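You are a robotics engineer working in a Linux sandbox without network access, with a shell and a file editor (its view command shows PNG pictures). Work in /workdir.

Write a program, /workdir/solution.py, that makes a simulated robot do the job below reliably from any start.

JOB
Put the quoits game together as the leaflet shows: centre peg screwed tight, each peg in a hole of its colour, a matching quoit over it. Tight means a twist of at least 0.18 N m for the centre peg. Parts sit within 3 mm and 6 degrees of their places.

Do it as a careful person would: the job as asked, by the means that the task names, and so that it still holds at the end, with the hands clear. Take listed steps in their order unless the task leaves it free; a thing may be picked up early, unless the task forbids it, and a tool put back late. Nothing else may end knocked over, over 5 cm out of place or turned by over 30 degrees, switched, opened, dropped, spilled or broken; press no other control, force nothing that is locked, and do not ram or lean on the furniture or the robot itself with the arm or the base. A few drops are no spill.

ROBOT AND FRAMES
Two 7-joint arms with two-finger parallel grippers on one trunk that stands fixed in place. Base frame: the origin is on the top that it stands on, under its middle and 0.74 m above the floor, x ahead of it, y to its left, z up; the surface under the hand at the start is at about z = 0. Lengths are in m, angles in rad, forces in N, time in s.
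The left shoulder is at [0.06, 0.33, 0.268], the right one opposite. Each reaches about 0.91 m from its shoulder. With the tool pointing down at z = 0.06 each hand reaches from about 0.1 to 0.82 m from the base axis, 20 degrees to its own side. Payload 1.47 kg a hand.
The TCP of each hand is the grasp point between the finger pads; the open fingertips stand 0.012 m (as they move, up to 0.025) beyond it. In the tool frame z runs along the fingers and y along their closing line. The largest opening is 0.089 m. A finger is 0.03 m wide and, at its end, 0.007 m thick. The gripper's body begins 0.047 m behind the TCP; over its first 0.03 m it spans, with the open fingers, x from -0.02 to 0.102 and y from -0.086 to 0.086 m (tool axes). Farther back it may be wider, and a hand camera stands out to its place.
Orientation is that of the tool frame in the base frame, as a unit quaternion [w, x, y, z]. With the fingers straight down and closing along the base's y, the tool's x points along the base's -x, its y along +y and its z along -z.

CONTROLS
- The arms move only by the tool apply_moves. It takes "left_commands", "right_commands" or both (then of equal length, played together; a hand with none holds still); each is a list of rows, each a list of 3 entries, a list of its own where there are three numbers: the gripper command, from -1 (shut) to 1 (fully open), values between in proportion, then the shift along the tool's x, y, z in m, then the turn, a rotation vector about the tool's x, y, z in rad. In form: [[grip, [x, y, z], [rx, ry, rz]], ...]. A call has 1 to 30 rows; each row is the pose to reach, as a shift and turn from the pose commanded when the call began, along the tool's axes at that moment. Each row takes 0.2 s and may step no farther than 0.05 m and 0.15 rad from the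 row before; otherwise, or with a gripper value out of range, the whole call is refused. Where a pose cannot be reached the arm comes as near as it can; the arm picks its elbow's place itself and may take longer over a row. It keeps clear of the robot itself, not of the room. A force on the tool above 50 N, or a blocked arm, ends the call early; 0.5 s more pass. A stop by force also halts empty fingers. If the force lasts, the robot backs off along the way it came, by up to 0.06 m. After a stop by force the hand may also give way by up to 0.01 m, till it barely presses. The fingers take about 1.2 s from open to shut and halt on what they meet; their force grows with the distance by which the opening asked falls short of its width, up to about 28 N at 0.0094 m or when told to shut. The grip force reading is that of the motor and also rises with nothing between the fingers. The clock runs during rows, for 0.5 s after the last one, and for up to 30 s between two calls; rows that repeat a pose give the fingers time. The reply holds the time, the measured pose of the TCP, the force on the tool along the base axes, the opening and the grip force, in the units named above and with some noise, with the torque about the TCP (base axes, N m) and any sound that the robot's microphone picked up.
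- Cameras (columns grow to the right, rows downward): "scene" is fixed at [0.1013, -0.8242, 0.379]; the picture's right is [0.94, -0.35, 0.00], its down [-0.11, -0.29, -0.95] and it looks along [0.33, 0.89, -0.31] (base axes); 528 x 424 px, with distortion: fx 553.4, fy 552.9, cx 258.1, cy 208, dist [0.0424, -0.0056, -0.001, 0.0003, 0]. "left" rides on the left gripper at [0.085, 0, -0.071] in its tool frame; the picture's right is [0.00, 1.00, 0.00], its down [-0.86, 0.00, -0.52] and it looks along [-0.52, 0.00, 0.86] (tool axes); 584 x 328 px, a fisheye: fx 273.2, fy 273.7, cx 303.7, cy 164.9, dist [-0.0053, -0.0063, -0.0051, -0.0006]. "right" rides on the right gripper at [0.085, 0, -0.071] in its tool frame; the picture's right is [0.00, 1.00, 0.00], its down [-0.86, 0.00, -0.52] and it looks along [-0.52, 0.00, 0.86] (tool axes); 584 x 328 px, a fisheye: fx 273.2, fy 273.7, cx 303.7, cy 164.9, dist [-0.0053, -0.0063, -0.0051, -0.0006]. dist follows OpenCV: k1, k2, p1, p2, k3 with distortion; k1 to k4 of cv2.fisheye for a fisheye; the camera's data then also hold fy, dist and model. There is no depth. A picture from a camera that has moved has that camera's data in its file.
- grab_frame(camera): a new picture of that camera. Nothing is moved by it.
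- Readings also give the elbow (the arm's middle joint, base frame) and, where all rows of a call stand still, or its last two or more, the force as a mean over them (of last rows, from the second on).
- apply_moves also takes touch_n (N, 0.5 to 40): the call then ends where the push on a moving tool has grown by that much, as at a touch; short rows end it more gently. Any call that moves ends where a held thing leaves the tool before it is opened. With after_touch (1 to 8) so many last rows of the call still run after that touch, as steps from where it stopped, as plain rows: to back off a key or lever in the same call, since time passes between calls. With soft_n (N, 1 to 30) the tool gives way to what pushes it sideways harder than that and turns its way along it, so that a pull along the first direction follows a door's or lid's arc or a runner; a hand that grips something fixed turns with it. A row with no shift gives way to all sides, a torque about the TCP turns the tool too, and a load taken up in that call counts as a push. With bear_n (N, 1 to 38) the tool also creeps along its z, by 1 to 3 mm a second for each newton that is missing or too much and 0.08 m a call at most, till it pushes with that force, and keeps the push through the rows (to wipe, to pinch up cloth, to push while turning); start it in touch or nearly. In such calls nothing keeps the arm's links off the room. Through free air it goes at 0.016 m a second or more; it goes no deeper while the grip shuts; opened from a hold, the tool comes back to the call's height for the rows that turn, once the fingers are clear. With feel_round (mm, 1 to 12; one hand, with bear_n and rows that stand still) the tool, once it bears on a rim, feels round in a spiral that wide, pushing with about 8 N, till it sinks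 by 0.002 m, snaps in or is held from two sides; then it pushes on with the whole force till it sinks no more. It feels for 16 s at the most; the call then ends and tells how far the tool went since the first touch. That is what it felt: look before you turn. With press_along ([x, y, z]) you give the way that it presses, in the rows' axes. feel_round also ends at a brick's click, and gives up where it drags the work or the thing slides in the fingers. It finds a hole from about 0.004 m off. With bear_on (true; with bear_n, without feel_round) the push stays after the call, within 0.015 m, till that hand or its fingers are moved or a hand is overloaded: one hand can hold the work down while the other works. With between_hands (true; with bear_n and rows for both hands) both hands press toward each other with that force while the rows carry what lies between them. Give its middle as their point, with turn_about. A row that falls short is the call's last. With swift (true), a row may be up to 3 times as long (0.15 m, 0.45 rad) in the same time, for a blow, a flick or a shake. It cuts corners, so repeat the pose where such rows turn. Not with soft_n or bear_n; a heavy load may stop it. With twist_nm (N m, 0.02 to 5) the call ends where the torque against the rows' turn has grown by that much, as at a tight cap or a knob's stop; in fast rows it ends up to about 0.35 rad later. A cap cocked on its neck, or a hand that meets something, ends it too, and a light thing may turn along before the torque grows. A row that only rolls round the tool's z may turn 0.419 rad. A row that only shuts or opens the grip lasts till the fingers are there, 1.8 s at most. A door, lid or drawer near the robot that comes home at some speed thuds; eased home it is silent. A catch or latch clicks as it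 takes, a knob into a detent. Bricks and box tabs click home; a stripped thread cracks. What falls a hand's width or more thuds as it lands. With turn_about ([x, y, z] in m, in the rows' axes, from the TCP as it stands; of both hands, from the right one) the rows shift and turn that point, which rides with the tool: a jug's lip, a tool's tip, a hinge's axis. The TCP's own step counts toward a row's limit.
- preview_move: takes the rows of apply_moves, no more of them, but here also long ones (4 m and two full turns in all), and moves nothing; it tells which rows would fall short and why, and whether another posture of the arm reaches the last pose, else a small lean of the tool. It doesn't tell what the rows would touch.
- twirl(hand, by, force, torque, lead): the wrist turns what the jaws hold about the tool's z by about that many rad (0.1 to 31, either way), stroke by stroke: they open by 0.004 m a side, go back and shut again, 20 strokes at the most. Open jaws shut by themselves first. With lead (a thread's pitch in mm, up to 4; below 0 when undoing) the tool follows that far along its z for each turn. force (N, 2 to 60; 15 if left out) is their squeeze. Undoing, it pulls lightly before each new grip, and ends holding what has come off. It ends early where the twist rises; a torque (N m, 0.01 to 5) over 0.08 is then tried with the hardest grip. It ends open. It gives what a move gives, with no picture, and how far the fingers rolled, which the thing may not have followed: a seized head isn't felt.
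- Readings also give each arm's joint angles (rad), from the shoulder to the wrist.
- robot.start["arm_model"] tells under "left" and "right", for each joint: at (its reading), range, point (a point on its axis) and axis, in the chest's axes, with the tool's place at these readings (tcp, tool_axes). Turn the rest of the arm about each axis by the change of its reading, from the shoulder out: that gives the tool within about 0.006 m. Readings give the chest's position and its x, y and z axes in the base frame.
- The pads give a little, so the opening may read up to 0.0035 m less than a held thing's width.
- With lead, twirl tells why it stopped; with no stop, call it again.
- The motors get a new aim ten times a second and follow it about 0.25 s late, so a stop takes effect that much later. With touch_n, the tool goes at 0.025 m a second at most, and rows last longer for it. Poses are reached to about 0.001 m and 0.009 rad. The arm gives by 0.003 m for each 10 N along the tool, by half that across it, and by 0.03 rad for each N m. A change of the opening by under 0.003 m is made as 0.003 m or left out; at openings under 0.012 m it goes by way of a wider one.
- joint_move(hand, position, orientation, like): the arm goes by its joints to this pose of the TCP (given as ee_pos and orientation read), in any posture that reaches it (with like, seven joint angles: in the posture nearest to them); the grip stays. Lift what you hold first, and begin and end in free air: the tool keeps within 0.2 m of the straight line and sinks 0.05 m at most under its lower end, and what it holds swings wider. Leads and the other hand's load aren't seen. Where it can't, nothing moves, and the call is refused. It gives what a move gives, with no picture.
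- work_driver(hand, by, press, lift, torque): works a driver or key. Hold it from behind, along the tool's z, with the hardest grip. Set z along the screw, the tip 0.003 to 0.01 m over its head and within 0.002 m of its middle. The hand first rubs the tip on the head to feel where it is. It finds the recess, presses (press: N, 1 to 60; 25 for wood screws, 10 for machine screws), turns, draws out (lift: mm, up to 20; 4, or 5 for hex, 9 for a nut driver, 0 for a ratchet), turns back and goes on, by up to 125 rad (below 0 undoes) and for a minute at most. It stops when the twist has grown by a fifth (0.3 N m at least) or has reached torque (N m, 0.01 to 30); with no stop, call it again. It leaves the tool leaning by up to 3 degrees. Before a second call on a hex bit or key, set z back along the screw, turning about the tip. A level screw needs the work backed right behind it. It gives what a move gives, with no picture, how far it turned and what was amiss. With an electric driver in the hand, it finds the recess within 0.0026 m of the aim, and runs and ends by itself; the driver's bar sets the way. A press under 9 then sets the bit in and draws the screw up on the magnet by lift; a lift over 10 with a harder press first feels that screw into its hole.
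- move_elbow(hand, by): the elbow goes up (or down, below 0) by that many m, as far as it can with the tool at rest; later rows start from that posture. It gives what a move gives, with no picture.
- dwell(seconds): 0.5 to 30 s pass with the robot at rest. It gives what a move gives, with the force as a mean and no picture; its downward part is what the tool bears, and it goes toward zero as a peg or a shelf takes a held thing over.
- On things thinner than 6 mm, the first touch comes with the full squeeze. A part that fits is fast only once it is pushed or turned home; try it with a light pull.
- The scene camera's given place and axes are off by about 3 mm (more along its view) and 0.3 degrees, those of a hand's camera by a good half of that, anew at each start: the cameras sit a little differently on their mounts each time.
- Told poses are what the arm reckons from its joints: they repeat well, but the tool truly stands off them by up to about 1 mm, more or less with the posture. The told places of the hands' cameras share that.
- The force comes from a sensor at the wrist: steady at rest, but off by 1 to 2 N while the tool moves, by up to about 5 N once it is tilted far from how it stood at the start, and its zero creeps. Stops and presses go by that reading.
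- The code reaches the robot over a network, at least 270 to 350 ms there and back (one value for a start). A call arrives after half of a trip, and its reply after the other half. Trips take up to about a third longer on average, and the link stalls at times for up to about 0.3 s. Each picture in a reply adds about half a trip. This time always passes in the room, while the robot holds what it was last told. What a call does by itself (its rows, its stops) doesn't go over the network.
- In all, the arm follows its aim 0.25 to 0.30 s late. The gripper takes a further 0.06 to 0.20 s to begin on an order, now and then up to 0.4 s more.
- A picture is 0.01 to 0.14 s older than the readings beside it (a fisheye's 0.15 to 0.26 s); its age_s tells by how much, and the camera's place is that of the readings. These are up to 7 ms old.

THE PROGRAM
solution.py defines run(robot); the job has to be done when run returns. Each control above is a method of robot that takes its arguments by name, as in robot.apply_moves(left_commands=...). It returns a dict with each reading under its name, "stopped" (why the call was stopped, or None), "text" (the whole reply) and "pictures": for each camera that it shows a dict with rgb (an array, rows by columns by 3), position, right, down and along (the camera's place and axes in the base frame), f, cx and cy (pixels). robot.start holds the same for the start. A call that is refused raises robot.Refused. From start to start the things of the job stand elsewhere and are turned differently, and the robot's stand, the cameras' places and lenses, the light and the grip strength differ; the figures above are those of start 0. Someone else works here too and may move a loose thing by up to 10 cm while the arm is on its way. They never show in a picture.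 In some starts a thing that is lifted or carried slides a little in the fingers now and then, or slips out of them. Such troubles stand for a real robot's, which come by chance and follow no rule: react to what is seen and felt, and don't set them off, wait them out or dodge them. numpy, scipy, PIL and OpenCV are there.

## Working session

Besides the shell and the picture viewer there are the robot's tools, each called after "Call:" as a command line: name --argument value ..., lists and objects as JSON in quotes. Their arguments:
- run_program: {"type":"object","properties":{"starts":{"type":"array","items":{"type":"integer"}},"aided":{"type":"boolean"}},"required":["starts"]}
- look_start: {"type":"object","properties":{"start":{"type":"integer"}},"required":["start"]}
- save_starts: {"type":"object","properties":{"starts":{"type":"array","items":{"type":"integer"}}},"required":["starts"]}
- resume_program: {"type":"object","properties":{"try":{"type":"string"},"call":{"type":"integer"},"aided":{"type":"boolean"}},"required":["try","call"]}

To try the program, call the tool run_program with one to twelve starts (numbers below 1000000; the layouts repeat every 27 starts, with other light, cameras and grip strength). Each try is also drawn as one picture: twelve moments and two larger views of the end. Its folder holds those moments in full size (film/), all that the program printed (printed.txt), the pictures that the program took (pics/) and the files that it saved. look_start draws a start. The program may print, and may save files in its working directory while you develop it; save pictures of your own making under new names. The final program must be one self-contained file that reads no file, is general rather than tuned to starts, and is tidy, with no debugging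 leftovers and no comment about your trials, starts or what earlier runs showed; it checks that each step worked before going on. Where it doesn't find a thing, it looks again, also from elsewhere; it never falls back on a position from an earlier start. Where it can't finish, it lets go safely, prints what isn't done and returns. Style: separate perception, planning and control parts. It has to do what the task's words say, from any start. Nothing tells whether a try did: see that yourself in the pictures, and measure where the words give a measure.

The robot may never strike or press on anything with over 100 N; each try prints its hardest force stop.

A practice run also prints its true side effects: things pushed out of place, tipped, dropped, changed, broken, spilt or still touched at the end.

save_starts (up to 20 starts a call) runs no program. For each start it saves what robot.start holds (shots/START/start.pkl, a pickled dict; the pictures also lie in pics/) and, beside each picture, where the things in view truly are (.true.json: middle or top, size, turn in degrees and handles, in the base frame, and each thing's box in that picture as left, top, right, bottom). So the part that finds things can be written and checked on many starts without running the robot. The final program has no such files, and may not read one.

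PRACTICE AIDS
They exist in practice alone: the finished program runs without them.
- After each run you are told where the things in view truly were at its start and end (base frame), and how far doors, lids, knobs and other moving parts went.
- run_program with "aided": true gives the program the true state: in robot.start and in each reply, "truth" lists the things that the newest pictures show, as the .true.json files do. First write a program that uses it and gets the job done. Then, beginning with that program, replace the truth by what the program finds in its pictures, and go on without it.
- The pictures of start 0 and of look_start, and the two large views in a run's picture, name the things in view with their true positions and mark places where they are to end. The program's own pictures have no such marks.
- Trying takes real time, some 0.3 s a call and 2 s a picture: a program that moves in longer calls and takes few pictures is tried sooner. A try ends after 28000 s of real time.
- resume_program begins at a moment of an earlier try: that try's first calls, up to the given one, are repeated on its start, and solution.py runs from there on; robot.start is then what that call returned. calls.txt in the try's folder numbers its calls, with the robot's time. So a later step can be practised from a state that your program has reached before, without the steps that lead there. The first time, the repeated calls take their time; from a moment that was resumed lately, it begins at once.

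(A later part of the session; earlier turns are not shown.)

```bash
cd /workdir; wc -l src/*; cat src/00_head.py src/10_arm.py src/20_parts.py
```

```text
   104 src/00_head.py
   170 src/10_arm.py
   199 src/20_parts.py
   151 src/30_view.py
   169 src/40_search.py
   224 src/50_edges.py
   223 src/55_scene.py
   449 src/60_plan.py
   143 src/70_site.py
   124 src/80_body.py
   363 src/85_work.py
   204 src/90_job.py
  2523 total
"""Assembles the quoits game with two arms and their hand cameras.

The file has four parts:
  MODELS      sizes of the game's parts, and the arms' kinematics and shapes
  PERCEPTION  colours, search for the parts and the room, exact poses from edges
  PLANNING    clearances, postures, paths, grasps and the place to build on
  CONTROL     moves, checked steps and the order of the job

Lengths are in m, angles in rad, forces in N. A pose is a 4 x 4 matrix, in the
base frame unless its name says otherwise.
"""
import copy
from contextlib import suppress
from dataclasses import dataclass, field, replace

import cv2
import numpy as np
from scipy import ndimage
from scipy.spatial.transform import Rotation

HANDS = ("left", "right")
UP = np.array([0.0, 0.0, 1.0])


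class Trouble(Exception):
    """A step could not be done, or did not work."""


class NoWay(Trouble):
    """An arm has no free way to where it should go, or the robot refuses it."""


# =============================================================================
# MODELS
# =============================================================================

def wrap(angle, period=2 * np.pi):
    return (angle + period / 2) % period - period / 2


def unit(vector):
    return vector / (np.linalg.norm(vector, axis=-1, keepdims=True) + 1e-12)


def shift(x=0.0, y=0.0, z=0.0):
    pose = np.eye(4)
    pose[:3, 3] = x, y, z
    return pose


def turn(x=0.0, y=0.0, z=0.0):
    pose = np.eye(4)
    pose[:3, :3] = Rotation.from_rotvec([x, y, z]).as_matrix()
    return pose


def flat_pose(x, y, yaw=0.0, z=0.0):
    return shift(x, y, z) @ turn(z=yaw)


def inverse(pose):
    return np.linalg.inv(pose)


def carry(pose, points):
    """Points given in a pose's frame, in the frame that the pose is given in."""
    return np.asarray(points, float) @ pose[:3, :3].T + pose[:3, 3]


def rotvec(pose):
    return Rotation.from_matrix(pose[..., :3, :3]).as_rotvec()


def heading(pose):
    return np.arctan2(pose[1, 0], pose[0, 0])


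def lean(pose):
    """Angle between a pose's z and the vertical."""
    return np.arccos(np.clip(pose[2, 2], -1, 1))


def apart(pose, other):
    """Distance between two poses, seen from above."""
    return np.hypot(*(pose[:2, 3] - other[:2, 3]))


def circle(radius, z=0.0, count=24, x=0.0):
    angles = np.arange(count) * 2 * np.pi / count
    return np.c_[x + radius * np.cos(angles), radius * np.sin(angles), np.full(count, z)]


def lattice(xs, ys, zs):
    return np.stack(np.meshgrid(xs, ys, zs, indexing="ij"), -1).reshape(-1, 3).astype(float)


def balls(points, radius):
    """Spheres as rows of x, y, z and radius."""
    points = np.atleast_2d(points)
    return np.c_[points, np.full(len(points), radius)]


def moved_balls(pose, spheres):
    return np.c_[carry(pose, spheres[:, :3]), spheres[:, 3]]
# ---- The robot --------------------------------------------------------------

FULL_GAP = 0.0887
TOOL_DOWN = np.diag([1.0, -1.0, -1.0, 1.0])
EYE = np.array([0.085, 0.0, -0.071])  # the hand camera, in the tool frame
GAZE = np.array([-0.36, 0.0, 0.93])  # a way in which it sees past the fingertips
JOINT_AXES = np.array([[0, 0, 1], [0, 1, 0]] * 3 + [[0, 0, 1]], float)
# Capsules round the right arm's links (the left arm is its mirror image), with all joints
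# at zero and seen from the shoulder: number of joints before the link, two ends, radius.
LINK_CAPSULES = (
    (0, (0, 0, -0.245), (0, 0, -0.12), 0.056),
    (1, (0, 0, -0.08), (0, 0, -0.04), 0.054),
    (1, (0, -0.015, 0), (0, 0.03, 0), 0.057),
    (2, (0, 0.08, -0.005), (0, 0.08, 0.12), 0.054),
    (2, (0, 0.04, 0.115), (0, 0, 0.115), 0.054),
    (2, (0, 0, 0.155), (0, 0, 0.195), 0.05),
    (3, (0.02, 0.015, 0.235), (0.0525, 0.035, 0.293), 0.047),
    (3, (0.0525, 0, 0.293), (0.0525, -0.035, 0.293), 0.047),
    (4, (0.0525, -0.068, 0.293), (-0.025, -0.068, 0.385), 0.046),
    (4, (-0.025, -0.01, 0.385), (-0.025, 0, 0.49), 0.045),
    (5, (-0.025, -0.015, 0.525), (-0.025, -0.06, 0.58), 0.038),
    (5, (-0.025, -0.055, 0.615), (-0.025, -0.05, 0.64), 0.042),
    (6, (-0.025, 0.022, 0.6355), (-0.065, 0, 0.6355), 0.046),
    (6, (-0.101, 0, 0.63), (-0.101, 0, 0.72), 0.046),
)


def tool_down(yaw, pitch=0.0):
    """Fingers down with the camera toward `yaw`, then tilted so that the camera's side rises."""
    return turn(z=yaw) @ TOOL_DOWN @ turn(y=pitch)


def finger_reach(gap):
    """How far the fingertips stand beyond the TCP; the linkage lengthens as it shuts."""
    return np.sqrt(0.055 ** 2 - (0.0355 - (FULL_GAP - gap) / 2) ** 2) - 0.030


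def hand_balls(gap):
    """Spheres round the gripper at this opening, in the tool frame."""
    pad, tip = gap / 2, finger_reach(gap)
    knuckle = np.array([0, pad + 0.012, tip - 0.042])
    joint = np.array([0, pad + 0.046, tip - 0.068])
    finger = np.vstack([
        balls(lattice([-0.012, -0.004, 0.004, 0.012], [pad + 0.0035], [tip - 0.004]), 0.0045),
        balls(lattice([-0.01, 0, 0.01], [pad + 0.006], [tip - 0.016, tip - 0.03]), 0.007),
        balls([knuckle, (knuckle + [0, 0.02, -0.055]) / 2], 0.013),
        balls(np.linspace(knuckle, joint, 4)[1:], 0.01),
        balls((joint + [0, 0.04, -0.1]) / 2, 0.012)])
    return np.vstack([
        finger, finger * [1, -1, 1, 1],
        balls(lattice([0], [-0.034, 0, 0.034], [-0.069]), 0.024),
        balls(lattice([0], [-0.02, 0.02], [-0.1, -0.14]), 0.04),
        balls([-0.04, 0, -0.1], 0.026),
        balls([0.055, 0, -0.11], 0.024),
        balls([0.093, 0, -0.083], 0.03)])


class Arm:
    """Kinematics and shape of one arm; all methods work on stacks of postures."""

    def __init__(self, start, hand):
        model = start["arm_model"][hand]
        chest = np.eye(4)
        chest[:3, :3], chest[:3, 3] = np.transpose(start["chest axes"]), start["chest position"]
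        self.limits = np.array(model["range"])
        points, axes, undo = [], [], chest
        for point, axis, angle in zip(model["point"], model["axis"], model["at"]):
            axis = unit(np.array(axis))
            points.append(carry(undo, point))
            axes.append(undo[:3, :3] @ axis)
            undo = undo @ shift(*point) @ turn(*(-angle * axis)) @ inverse(shift(*point))
        tool = shift(*model["tcp"])
        tool[:3, :3] = Rotation.from_matrix(np.transpose(model["tool_axes"])).as_matrix()
        self.points, self.axes, self.rest_tool = np.array(points), np.array(axes), undo @ tool
        self.signs = np.sign(np.sum(self.axes * JOINT_AXES, axis=1))
        self.shoulder = np.r_[self.points[0, :2], self.points[1, 2]]
        in_plane = np.array([1.0, 0.0, 1.0])
        self.upper_arm = (self.points[3] - self.shoulder) * in_plane
        self.forearm = (self.points[5] - self.points[3]) * in_plane
        self.wrist_to_tcp = (self.rest_tool[:3, 3] - self.points[5]) * in_plane
        self.cross = np.array([np.cross(np.eye(3), axis) for axis in self.axes])
        links, spheres, mirror = [], [], [1, -np.sign(self.shoulder[1]), 1]
        for link, a, b, radius in LINK_CAPSULES:
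            count = int(np.linalg.norm(np.subtract(a, b)) / 0.045) + 2
            links += [link] * count
            spheres.append(balls(np.linspace(a, b, count) * mirror + self.shoulder, radius))
        self.ball_link, self.link_balls = np.array(links), np.vstack(spheres)

    def frames(self, postures):
        """Motion of the base and of each link away from the zero posture."""
        angles = np.atleast_2d(postures)[..., None, None]
        steps = np.zeros((len(angles), 7, 4, 4))
        steps[..., :3, :3] = np.eye(3) + np.sin(angles) * self.cross + (1 - np.cos(angles)) * (self.cross @ self.cross)
        steps[..., :3, 3] = self.points - (steps[..., :3, :3] @ self.points[..., None])[..., 0]
        steps[..., 3, 3] = 1
        frames = np.tile(np.eye(4), (len(angles), 8, 1, 1))
        for joint in range(7):
            frames[:, joint + 1] = frames[:, joint] @ steps[:, joint]
        return frames

    def tool(self, postures):
        return self.frames(postures)[:, 7] @ self.rest_tool

    def spheres(self, postures, tool_balls):
        """Centres and radii of the links' spheres, followed by those that ride on the tool."""
        frames = self.frames(postures)
        links, tool = frames[:, self.ball_link], frames[:, 7] @ self.rest_tool
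        on_links = (links[..., :3, :3] @ self.link_balls[:, :3, None])[..., 0] + links[..., :3, 3]
        on_tool = tool_balls[:, :3] @ tool[:, :3, :3].transpose(0, 2, 1) + tool[:, None, :3, 3]
        return np.concatenate([on_links, on_tool], axis=1), np.r_[self.link_balls[:, 3], tool_balls[:, 3]]

    def follow(self, postures, targets, rounds=12):
        """Postures at the target poses with the least joint motion, and what is still missing."""
        postures = np.array(np.atleast_2d(postures), float)
        for _ in range(rounds):
            frames = self.frames(postures)
            tool = frames[:, 7] @ self.rest_tool
            error = np.hstack([targets[..., :3, 3] - tool[:, :3, 3],
                               0.3 * rotvec(targets[..., :3, :3] @ tool[:, :3, :3].transpose(0, 2, 1))])
            if np.abs(error).max() < 2e-4:
                break
            axes = (frames[:, :7, :3, :3] @ self.axes[..., None])[..., 0]
            points = (frames[:, :7, :3, :3] @ self.points[..., None])[..., 0] + frames[:, :7, :3, 3]
            jacobian = np.concatenate([np.cross(axes, tool[:, None, :3, 3] - points), 0.3 * axes], axis=2)
            normal = jacobian.transpose(0, 2, 1) @ jacobian + 1e-4 * np.eye(6)
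            step = (jacobian @ np.linalg.solve(normal, error[..., None]))[..., 0]
            postures += step * np.minimum(1, 0.25 / (np.abs(step).max(axis=1, keepdims=True) + 1e-9))
        return postures, np.linalg.norm(error, axis=1)

    def _reach_wrist(self, poses, twist, roll):
        """Joints 1, 2 and 4 for given joints 3 and 7, and by how much the wrist's axes then fail to meet."""
        axes = poses[..., :3, :3] @ self.rest_tool[:3, :3].T
        cos, sin = np.cos(roll)[..., None], np.sin(roll)[..., None]
        x6, y6 = axes[..., 0] * cos - axes[..., 1] * sin, axes[..., 0] * sin + axes[..., 1] * cos
        wrist = poses[..., :3, 3] - self.shoulder - x6 * self.wrist_to_tcp[0] - axes[..., 2] * self.wrist_to_tcp[2]
        (ux, _, uz), (fx, _, fz) = self.upper_arm, self.forearm
        upper, fore = np.hypot(ux, uz), np.hypot(fx, fz)
        bend = (np.sum(wrist ** 2, axis=-1) - upper ** 2 - fore ** 2) / (2 * upper * fore)
        q4 = np.arccos(np.clip(bend, -1, 1)) + np.arctan2(ux, uz) - np.arctan2(fx, fz)
        out, high = ux + fx * np.cos(q4) + fz * np.sin(q4), uz - fx * np.sin(q4) + fz * np.cos(q4)
        span = np.hypot(out * np.cos(twist), high)
        polar = np.arccos(np.clip(wrist[..., 2] / span, -1, 1))
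        q2 = polar - np.arctan2(out * np.cos(twist), high)
        q1 = np.arctan2(wrist[..., 1], wrist[..., 0]) - np.arctan2(out * np.sin(twist), span * np.sin(polar))
        x, y, z = np.sin(q4) * np.cos(twist), np.sin(q4) * np.sin(twist), np.cos(q4)
        x, z = x * np.cos(q2) + z * np.sin(q2), z * np.cos(q2) - x * np.sin(q2)
        z5 = np.stack([x * np.cos(q1) - y * np.sin(q1), x * np.sin(q1) + y * np.cos(q1), z], axis=-1)
        return q1, q2, q4, np.sum(z5 * y6, axis=-1)

    def postures(self, poses, twists=(0.0,)):
        """Elbow-up postures that reach the poses, and for each the index of its pose."""
        poses, twists, rolls = np.asarray(poses), np.asarray(twists), np.linspace(-np.pi, np.pi, 37)
        miss = self._reach_wrist(poses[:, None, None], twists[None, :, None], rolls[None, None, :])[3]
        index, which, cell = np.nonzero(miss[..., :-1] * miss[..., 1:] < 0)
        if not len(index):
            return np.zeros((0, 7)), index
        before, after = miss[index, which, cell], miss[index, which, cell + 1]
        roll = rolls[cell] + (rolls[1] - rolls[0]) * before / (before - after)
        q1, q2, q4, _ = self._reach_wrist(poses[index], twists[which], roll)
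        found = np.c_[wrap(q1), q2, twists[which], q4, 0 * q1, 0 * q1, roll]
        rest = (self.frames(found * self.signs)[:, 4, :3, :3].transpose(0, 2, 1) @ poses[index, :3, :3]
                @ self.rest_tool[:3, :3].T @ Rotation.from_euler("z", -roll[:, None]).as_matrix())
        found[:, 4], found[:, 5] = np.arctan2(-rest[:, 0, 1], rest[:, 1, 1]), np.arctan2(-rest[:, 2, 0], rest[:, 2, 2])
        found *= self.signs
        near = np.linalg.norm(self.tool(found)[:, :3, 3] - poses[index, :3, 3], axis=1) < 0.01
        good = near & self.within_limits(found)
        return found[good], index[good]

    def within_limits(self, postures, margin=0.1):
        return np.all((postures > self.limits[:, 0] + margin) & (postures < self.limits[:, 1] - margin), axis=-1)
# ---- The game ---------------------------------------------------------------
# A bar's, a quoit's and the holder's frame lies in the middle of its underside, x along
# its length. A peg's frame lies in its lower end, z toward its head.

BAR = (0.270, 0.045, 0.020)
HOLE_OFFSET, DISC_RADIUS = 0.108, 0.0188
STUD_TOP, STUD_HOLE_RADIUS = 0.032, 0.0045
NOTCH_PLAY = 0.03  # how far the crossed bars can turn against each other
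HOLDER = (0.200, 0.050, 0.022)
LEAFLET = (0.420, 0.193, 0.265)
QUOIT_RADIUS, QUOIT_TUBE, ROPE_RADIUS = 0.0357, 0.007, 0.0067
QUOIT_GIVE = 0.0043  # the share by which a quoit flattens for each newton of grip
PEG_LENGTH, PEG_RADIUS, TENON_LENGTH, TENON_RADIUS = 0.096, 0.009, 0.015, 0.006
CENTRE_LENGTH, CENTRE_RADIUS, COLLAR_LENGTH, COLLAR_RADIUS = 0.117, 0.013, 0.018, 0.015
PEG_FOOT = HOLDER[2] - TENON_LENGTH


@dataclass
class Solid:
    """A box, or a cylinder about its z, with rounded edges."""
    pose: np.ndarray
    half: tuple
    rounding: float = 0.0
    cylinder: bool = False

    def distance(self, points):
        local = np.abs((points - self.pose[:3, 3]) @ self.pose[:3, :3])
        if self.cylinder:
            local[..., 0], local[..., 1] = np.hypot(local[..., 0], local[..., 1]), 0
        beyond = np.maximum(local - self.half, 0)
        return np.sqrt(np.einsum("...i,...i", beyond, beyond)) - self.rounding


def block(pose, size):
    return Solid(pose @ shift(z=size[2] / 2), tuple(np.divide(size, 2)))


def post(pose, radius, length):
    return Solid(pose @ shift(z=length / 2), (radius, radius, length / 2), cylinder=True)


@dataclass(eq=False)
class Part:
    kind: str  # "bar", "quoit", "peg", "centre peg" or "holder"
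    colour: str
    pose: np.ndarray = field(repr=False)

    @property
    def name(self):
        if self.kind == "bar":
            return "lower bar" if self.colour == "red" else "upper bar"
        return f"{self.colour} {self.kind}" if self.kind in ("quoit", "peg") else self.kind

    @property
    def is_rod(self):
        return self.kind in ("peg", "centre peg")

    @property
    def lying(self):
        return self.is_rod and lean(self.pose) > 0.8

    @property
    def rod(self):
        """Radius and length of a peg."""
        return (PEG_RADIUS, PEG_LENGTH) if self.kind == "peg" else (CENTRE_RADIUS, CENTRE_LENGTH)

    @property
    def middle(self):
        return carry(self.pose, [0, 0, self.rod[1] / 2 if self.is_rod else 0.01])

    def at(self, pose):
        return Part(self.kind, self.colour, pose)

    def solids(self):
        if self.kind == "bar":
            stud = [post(self.pose, 0.004, STUD_TOP)] if self.colour == "red" else []
            return [block(self.pose, BAR)] + stud
        if self.kind == "holder":
            return [block(self.pose, HOLDER)]
        if self.kind == "quoit":
            return [Solid(self.pose @ shift(z=QUOIT_TUBE), (QUOIT_RADIUS, QUOIT_RADIUS, 0), QUOIT_TUBE, True)]
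        return [post(self.pose, *self.rod)]

    def balls(self):
        """Spheres that fill the part, in its own frame."""
        if self.kind == "bar":
            return balls(lattice(np.linspace(-0.126, 0.126, 11), [-0.013, 0.013], [0.01]), 0.01)
        if self.kind == "holder":
            return balls(lattice(np.linspace(-0.09, 0.09, 9), [-0.015, 0.015], [0.011]), 0.011)
        if self.kind == "quoit":
            return balls(circle(QUOIT_RADIUS, QUOIT_TUBE, 24), QUOIT_TUBE)
        radius, length = self.rod
        return balls(lattice([0], [0], np.linspace(radius, length - radius, 9)), radius)

    def placed_balls(self):
        return moved_balls(self.pose, self.balls())


def on_the_cross(part):
    """Whether this is a quoit that lies on the bars, not on the table."""
    return part.kind == "quoit" and part.pose[2, 3] > 0.01


def lying_pose(part, x=0.0, y=0.0, yaw=0.0):
    """A peg on the table with its middle at x, y and its head toward `yaw`."""
    radius, length = part.rod
    sag = (COLLAR_RADIUS - CENTRE_RADIUS) / 0.09 if part.kind == "centre peg" else 0.0
    return flat_pose(x, y, yaw, radius + sag * length / 2) @ turn(y=np.pi / 2 + sag) @ shift(z=-length / 2)


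def nearest_same(part, goal, pose):
    """The pose that looks like `goal` and takes the least turning from `pose`."""
    relative = inverse(goal) @ pose
    yaw = np.arctan2(relative[1, 0] - relative[0, 1], relative[0, 0] + relative[1, 1])
    return goal @ turn(z=yaw - wrap(yaw, np.pi) if part.kind == "bar" else yaw)


@dataclass(eq=False)
class Seat:
    """A place for a part: on a bar, with which it moves, or on the table."""
    name: str
    local: np.ndarray = field(repr=False)
    bar: Part = None
    part: Part = None

    @property
    def pose(self):
        return self.local if self.bar is None else self.bar.pose @ self.local


def seats_of(lower, upper):
    """The seats of the game, in the leaflet's order."""
    ends = [(bar, side) for bar in (lower, upper) for side in (1, -1)]
    return ([Seat("lower bar", np.eye(4), lower), Seat("upper bar", turn(z=np.pi / 2), lower),
             Seat("centre peg", shift(z=BAR[2]), lower)]
            + [Seat(f"{bar.colour} peg", shift(side * HOLE_OFFSET, 0, BAR[2] - TENON_LENGTH), bar) for bar, side in ends]
            + [Seat(f"{bar.colour} quoit", shift(side * HOLE_OFFSET, 0, BAR[2]), bar) for bar, side in ends])


def game_parts():
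    """All parts of the game, in the order of the seats."""
    kinds = [("bar", "red"), ("bar", "blue"), ("centre peg", "yellow")]
    kinds += [(kind, colour) for kind in ("peg", "quoit") for colour in ("red", "red", "blue", "blue")]
    return [Part(kind, colour, shift(z=PEG_FOOT if kind == "peg" else 0.0)) for kind, colour in kinds]


def finished_game(site):
    """All parts of the game in their places, with the lower bar at this pose."""
    parts = game_parts()
    parts[0].pose = site
    for part, seat in zip(parts, seats_of(*parts[:2])):
        part.pose = seat.pose
    return parts


def mast_balls():
    return np.vstack([balls([0, 0, 0.02], 0.055), balls(lattice([-0.09, -0.05, 0, 0.05], [0], [0.09]), 0.035),
                      balls(np.linspace([-0.015, 0, 0.1], [-0.19, 0, 1.0], 30), 0.025)])


def mast_solids():
    slope = -0.2
    return [post(shift(), 0.052, 0.045), post(shift(-0.02), 0.04, 0.09),
            block(shift(-0.0175, 0, 0.08), (0.19, 0.06, 0.035)),
            post(shift(-0.015, 0, 0.1) @ turn(y=slope), 0.022, 0.45),
            post(shift(-0.015, 0, 0.1) @ turn(y=slope) @ shift(z=0.42), 0.03, 0.45),
            block(shift(-0.17, 0, 0.88), (0.24, 0.26, 0.25))]


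def foot_solids(arm):
    """An arm's flange and its cable plugs."""
    x, y, _ = arm.shoulder
    return [post(shift(x, y), 0.065, 0.012), block(shift(x - 0.07, y), (0.06, 0.05, 0.06))]


@dataclass
class Room:
    """The table, whose frame has its y toward the wall, and the leaflet, which faces away from its y."""
    table: np.ndarray
    half_size: np.ndarray
    leaflet: np.ndarray

    def solids(self):
        width, depth, height = LEAFLET
        face = self.leaflet @ shift(z=height / 2) @ turn(x=np.arctan2(height, depth))
        return [block(self.table @ shift(0, self.half_size[1] + 0.26, -0.5), (6.0, 0.5, 3.0)),
                Solid(face, (width / 2, np.hypot(depth, height) / 2, 0.002), 0.012),
                block(self.leaflet @ shift(y=depth / 4), (width + 0.02, depth / 2, height / 2)),
                block(self.leaflet, (width + 0.02, depth, 0.005))]

    def inset(self, points):
        """How far points lie inside the table's edge."""
        local = carry(inverse(self.table), points)[..., :2]
        return np.min(self.half_size - np.abs(local), axis=-1)

    def openness(self, points, inset=0.02):
        """How far points lie off the leaflet and within an inset from the table's edge, seen from above."""
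        local = np.abs(carry(inverse(self.leaflet), points))[..., :2]
        return np.minimum(self.inset(points) - inset, np.max(local - np.divide(LEAFLET[:2], 2), axis=-1))
```

```bash
cd /workdir; cat src/55_scene.py
```

```text
# ---- Keeping track of the parts ---------------------------------------------

def recognise(view, part):
    """Support for a part close to where it is expected, and the part as the picture shows it."""
    score, part = sharpen(view, part, turning=part.kind in ("bar", "holder") or part.lying)
    if score < 0.12:
        return 0.0, part
    if part.kind == "bar":
        return fit_bar(view, part, BAR[2] * UP)
    fits = [fit(view, part)]
    if part.lying and part.kind == "centre peg":  # its colour doesn't tell its head from its foot
        fits.append(fit(view, part.at(lying_pose(part, *part.middle[:2], np.arctan2(*-part.pose[1::-1, 2])))))
    return max(fits, key=lambda item: item[0])


def in_plain_view(view, part):
    distance = np.linalg.norm(part.middle - view.eye)
    share = view.sees(part.placed_balls()[:, :3]).mean()
    return distance < min(0.5, 1.7 * view.eye[2]) and share > (0.3 if part.kind == "bar" else 0.55)


def presence(view, parts):
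    """The share of the parts' places that shows their colours; None if too little of them is in view."""
    shares, weight = view.sample(np.vstack([part.placed_balls()[:, :3] for part in parts]))
    colours = {part.colour for part in parts} | {"wood" for part in parts if not part.is_rod}
    if np.mean(weight > 0) > 0.2:
        return shares[weight > 0][:, [COLOURS.index(colour) for colour in colours]].max(axis=1).mean()
    return None


def is_in_place(view, seat, found):
    """Whether a part sits as it should. Only a free view from above tells a quoit's place exactly."""
    tolerance = 0.003
    if found.kind == "quoit":
        slant = np.arccos(unit(view.eye - found.middle)[2])
        hidden = 1 - view.sees(carry(seat.pose, circle(DISC_RADIUS))).mean()
        tolerance = 0.0023 + 0.003 * max(ramp(slant, 0.25, 0.6), ramp(hidden, 0.3, 0.7))
    square = found.kind != "bar" or abs(wrap(heading(found.pose) - heading(seat.pose), np.pi)) < np.radians(4)
    return square and lean(found.pose) < np.radians(6) and apart(found.pose, seat.pose) < tolerance


def overlap(part, other):
    ours, theirs = part.placed_balls(), other.placed_balls()
    return np.any(np.linalg.norm(ours[:, None, :3] - theirs[:, :3], axis=-1) < 0.8 * (ours[:, None, 3] + theirs[:, 3]))


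def find_in_hand(view, part, tool):
    """Support for a held part, and the part as the picture shows it, also if it has slid in the fingers."""
    spreads = ROD_IN_HAND if part.is_rod else IN_HAND
    support, found = fit(view, part, spreads, tool)
    if support < 0.6:
        pitches = np.array([0.08, 0.17, 0.3] + [0.42, 0.55, 0.7] * (part.kind == "bar"))
        fits = [fit(view, part.at(tool @ shift(x, 0, z) @ turn(y=pitch) @ inverse(tool) @ part.pose), spreads, tool)
                for x, z, pitch in lattice([0, -0.008, 0.008], [0, 0.008], np.r_[0, pitches, -pitches])]
        support, found = max([(support, found)] + [item for item in fits if item[0] > support + 0.15], key=lambda item: item[0])
    point = {"bar": BAR[2], "peg": TENON_LENGTH, "centre peg": 0.0}[part.kind] * UP
    risen = (found.pose @ inverse(part.pose) @ tool - tool)[2, 3]
    if abs(risen) < 0.004:  # the height in the fingers is known better than the picture tells it
        found = found.at(along_sight(view.eye, found.pose, point, carry(found.pose, point)[2] - risen))
    return support, found


def find_quoit_in_hand(view, quoit, tool, squeeze):
    """Like `find_in_hand`. The fingers flatten a quoit along their closing line; it can only slide across that."""
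    level = flat_pose(*tool[:2, 3], np.arctan2(-tool[0, 1], tool[1, 1]))
    flattened = tool @ np.diag([1, 1 - QUOIT_GIVE * squeeze, 1, 1]) @ inverse(tool) @ quoit.pose
    fits = [fit(view, quoit.at(shift(*x * level[:3, 0]) @ flattened), (0.006, 0.002, 0, 0, 0, 0), level)
            for x in (0, -0.008, 0.008)]
    support, found = max(fits[:1] + [item for item in fits if item[0] > fits[0][0] + 0.1], key=lambda item: item[0])
    slide = (found.pose - flattened)[:3, 3] @ level[:3, 0]
    return support, quoit.at(shift(*slide * level[:3, 0]) @ quoit.pose)


class Scene:
    """What is known of the room and the parts: which are found, where they are and which are in place."""

    def __init__(self, room):
        self.room, self.parts, self.held = room, [], None
        self.missing = game_parts()
        self.lower, self.upper, self.centre = self.missing[:3]
        self.seats = seats_of(self.lower, self.upper)
        self.holder = Part("holder", "brown", np.eye(4))
        self.missing.append(self.holder)

    @property
    def built(self):
        return [seat.part for seat in self.seats if seat.part]

    @property
    def loose(self):
        return [part for part in self.parts if part not in self.built + [self.held, self.holder]]

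    def lose(self, part):
        if part in self.parts:
            self.parts.remove(part)
            self.missing.append(part)

    def relocate(self, part, pose):
        """Gives a part a new pose; what is built on a bar goes with it."""
        if part not in self.built or part.kind != "bar":
            part.pose = pose
            return
        part.pose = nearest_same(part, pose, part.pose)
        other = self.upper if part is self.lower else self.lower
        if other in self.built:
            askew = wrap(heading(other.pose) - heading(pose) - np.pi / 2, np.pi)
            other.pose = flat_pose(*pose[:2, 3], heading(other.pose) - askew + np.clip(askew, -NOTCH_PLAY, NOTCH_PLAY))
        for seat in self.seats[2:]:
            if seat.part:
                seat.part.pose = seat.pose

    def candidates(self, colour_map, part, least):
        """Where a missing part may be, as (score, part), the best first."""
        ways = [part.at(np.eye(4) if part.lying or part.pose[2, 3] > 0.01 else shift(z=part.pose[2, 3]))]
        ways += [part.at(lying_pose(part))] if part.is_rod else []
        ways += [part.at(shift(z=BAR[2]))] if part.kind == "quoit" and self.upper in self.built else []
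        found = sorted((item for way in ways for item in search(colour_map, self.room, way, least)), key=lambda item: -item[0])
        alike = [other for other in self.parts if other is not part and (other.kind, other.colour) == (part.kind, part.colour)]
        return [(score, candidate) for score, candidate in found if not any(overlap(candidate, other) for other in alike)
                and (not on_the_cross(candidate) or apart(candidate.pose, self.lower.pose) < BAR[0] / 2)]

    def take_stock(self, views):
        """Looks for the missing parts; returns points at which a closer look may find the rest."""
        colour_map, hints = ColourMap(views, self.room.table[:3, 3], 0.82, 0.004), []
        for part in list(self.missing):
            found = self.candidates(colour_map, part, 0.12)
            if found and found[0][0] > 0.36:
                self.relocate(part, found[0][1].pose)
                self.missing.remove(part)
                self.parts.append(part)
            else:
                hints += [candidate.middle for _, candidate in found[:2]]
        weight = ndimage.uniform_filter(np.minimum(colour_map.sheet(1)[..., -1], 8), 15)[::10, ::10].ravel()
        places = lattice(colour_map.xs[::10], colour_map.ys[::10], [0])
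        last_seen = [part.middle * [1, 1, 0] for part in self.missing if part is not self.holder] or [np.zeros(3)]
        places = places[np.argsort(weight + 12 * np.linalg.norm(places[:, None] - last_seen, axis=-1).min(axis=1))]
        return hints + list(places[self.room.openness(places, 0.03) > 0.03])

    def track(self, view, wanted=None):
        """Brings the poses of the flat parts, and of the wanted one, up to date; returns those that the picture shows."""
        view = view.without([self.held] if self.held else [])
        bare = view.without([part for part in self.built if part.kind != "bar"])
        seen = []
        for part in sorted(self.parts, key=lambda part: part is wanted):
            own = bare if part in self.built else view
            passed_over = part is self.held or part.kind != "bar" and (part in self.built or part.is_rod and not part.lying)
            if part not in self.parts or part is not wanted and (passed_over or not in_plain_view(own, part)):
                continue
            support, found = self.find_on_cross(view, part, part) if on_the_cross(part) else recognise(own, part)
            if support < 0.5:
                support, found = self.find_moved(view, part, 0.85 if part is wanted else 0.6)
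            if support >= 0.5:
                if part is self.holder and np.abs(nearest_same(part, found.pose, part.pose) - part.pose).max() > 0.15:
                    self.lose_pegs_in_holder()
                self.relocate(part, found.pose)
                seen.append(part)
        return seen

    def find_moved(self, view, part, doubt):
        """Like `recognise`, for a part that somebody may have moved, with all that is built on it.

        It has to show less than `doubt` at its old place, and clearly more at the new one.
        """
        whole = self.built if part in self.built else [part]
        before = presence(view, whole)
        if before is None or before > doubt:
            return 0.0, part
        view = view.without([other for other in self.parts if other.colour == part.colour and other.kind != "bar" and other not in whole])
        for _, candidate in self.candidates(ColourMap([view], part.middle, 0.28, 0.003), part, 0.3):
            support, found = recognise(view, candidate)
            move = found.pose @ inverse(part.pose)
            after = presence(view, [other.at(move @ other.pose) for other in whole]) or 0.0
            if support > 0.6 and after > max(before + 0.15, 0.7) and np.linalg.norm(found.middle - part.middle) < 0.2:
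                return support, found
        return 0.0, part

    def lose_pegs_in_holder(self):
        for part in self.loose:
            if part.kind == "peg" and self.over_holder(part):
                self.lose(part)

    def over_holder(self, part):
        local = np.abs(carry(inverse(self.holder.pose), part.middle))
        return self.holder in self.parts and local[0] < HOLDER[0] / 2 and local[1] < HOLDER[1] / 2

    def measure_seat(self, view, seat):
        """Fits the bar that carries a seat, and at a peg's hole the disc round it, to a close picture."""
        view = view.without([part for part in self.parts if part is self.held or part.is_rod or part.kind == "quoit"])
        x = HOLE_OFFSET * np.sign(seat.local[0, 3])
        support, bar = fit_bar(view, seat.bar, np.array([x, 0, BAR[2]]), (5, 3, 2, 2))
        if support > 0.5 and x:
            _, bar = fit(view, bar, (0.001, 0.001, 0, 0, 0, 0), reaches=(2, 2), outlines=[disc_outline(x, bar.colour)])
        if support > 0.5:
            self.relocate(seat.bar, bar.pose)
        return support > 0.5

    def sees_seat(self, view, seat):
        """Measures a seat as well as the picture allows; returns whether it shows the seat's bar, or the cross."""
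        return (self.measure_seat(view, seat) or seat.bar in self.track(view, seat.bar)
                or len(self.built) > 2 and (presence(view.without([self.held] if self.held else []), self.built) or 0.0) > 0.8)

    def find_on_cross(self, view, part, expected):
        """Support for a peg or quoit close to where it is expected on the cross, and the part as the picture shows it."""
        view = view.without([other for other in self.built if other.is_rod and other is not part])
        outlines = [outline.where(~self.lost_against_bars(view, carry(expected.pose, outline.points), outline.colours))
                    for outline in outlines_of(view, expected)]
        spreads = (0.0005, 0.0005, 0, 0.04, 0.04, 0) if part.is_rod else (0.01, 0.01, 0, 0, 0, 0)
        return fit(view, expected, spreads, expected.pose, (10, 6, 3, 2, 2), outlines)

    def lost_against_bars(self, view, points, colours):
        """Which points of an outline lie in front of wood or of a disc that has the outline's own colour."""
        behind = view.eye + (points - view.eye) * (view.eye[2] - BAR[2]) / (view.eye[2] - points[:, 2:])
        x, y, _ = np.abs([carry(inverse(bar.pose), behind) for bar in (self.lower, self.upper)]).transpose(2, 0, 1)
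        if "wood" in colours:
            return np.any((x < BAR[0] / 2 + 0.002) & (y < BAR[1] / 2 + 0.002), axis=0)
        return np.any(np.hypot(x - HOLE_OFFSET, y) < DISC_RADIUS + 0.002, axis=0)

    def find_seated(self, view, seat):
        """Support for the part of a seat, and the part as the picture shows it."""
        expected = seat.part.at(seat.pose)
        if expected.kind == "bar":
            return recognise(view.without([other for other in self.built if other.kind != "bar"]), expected)
        return self.find_on_cross(view, seat.part, expected)
```

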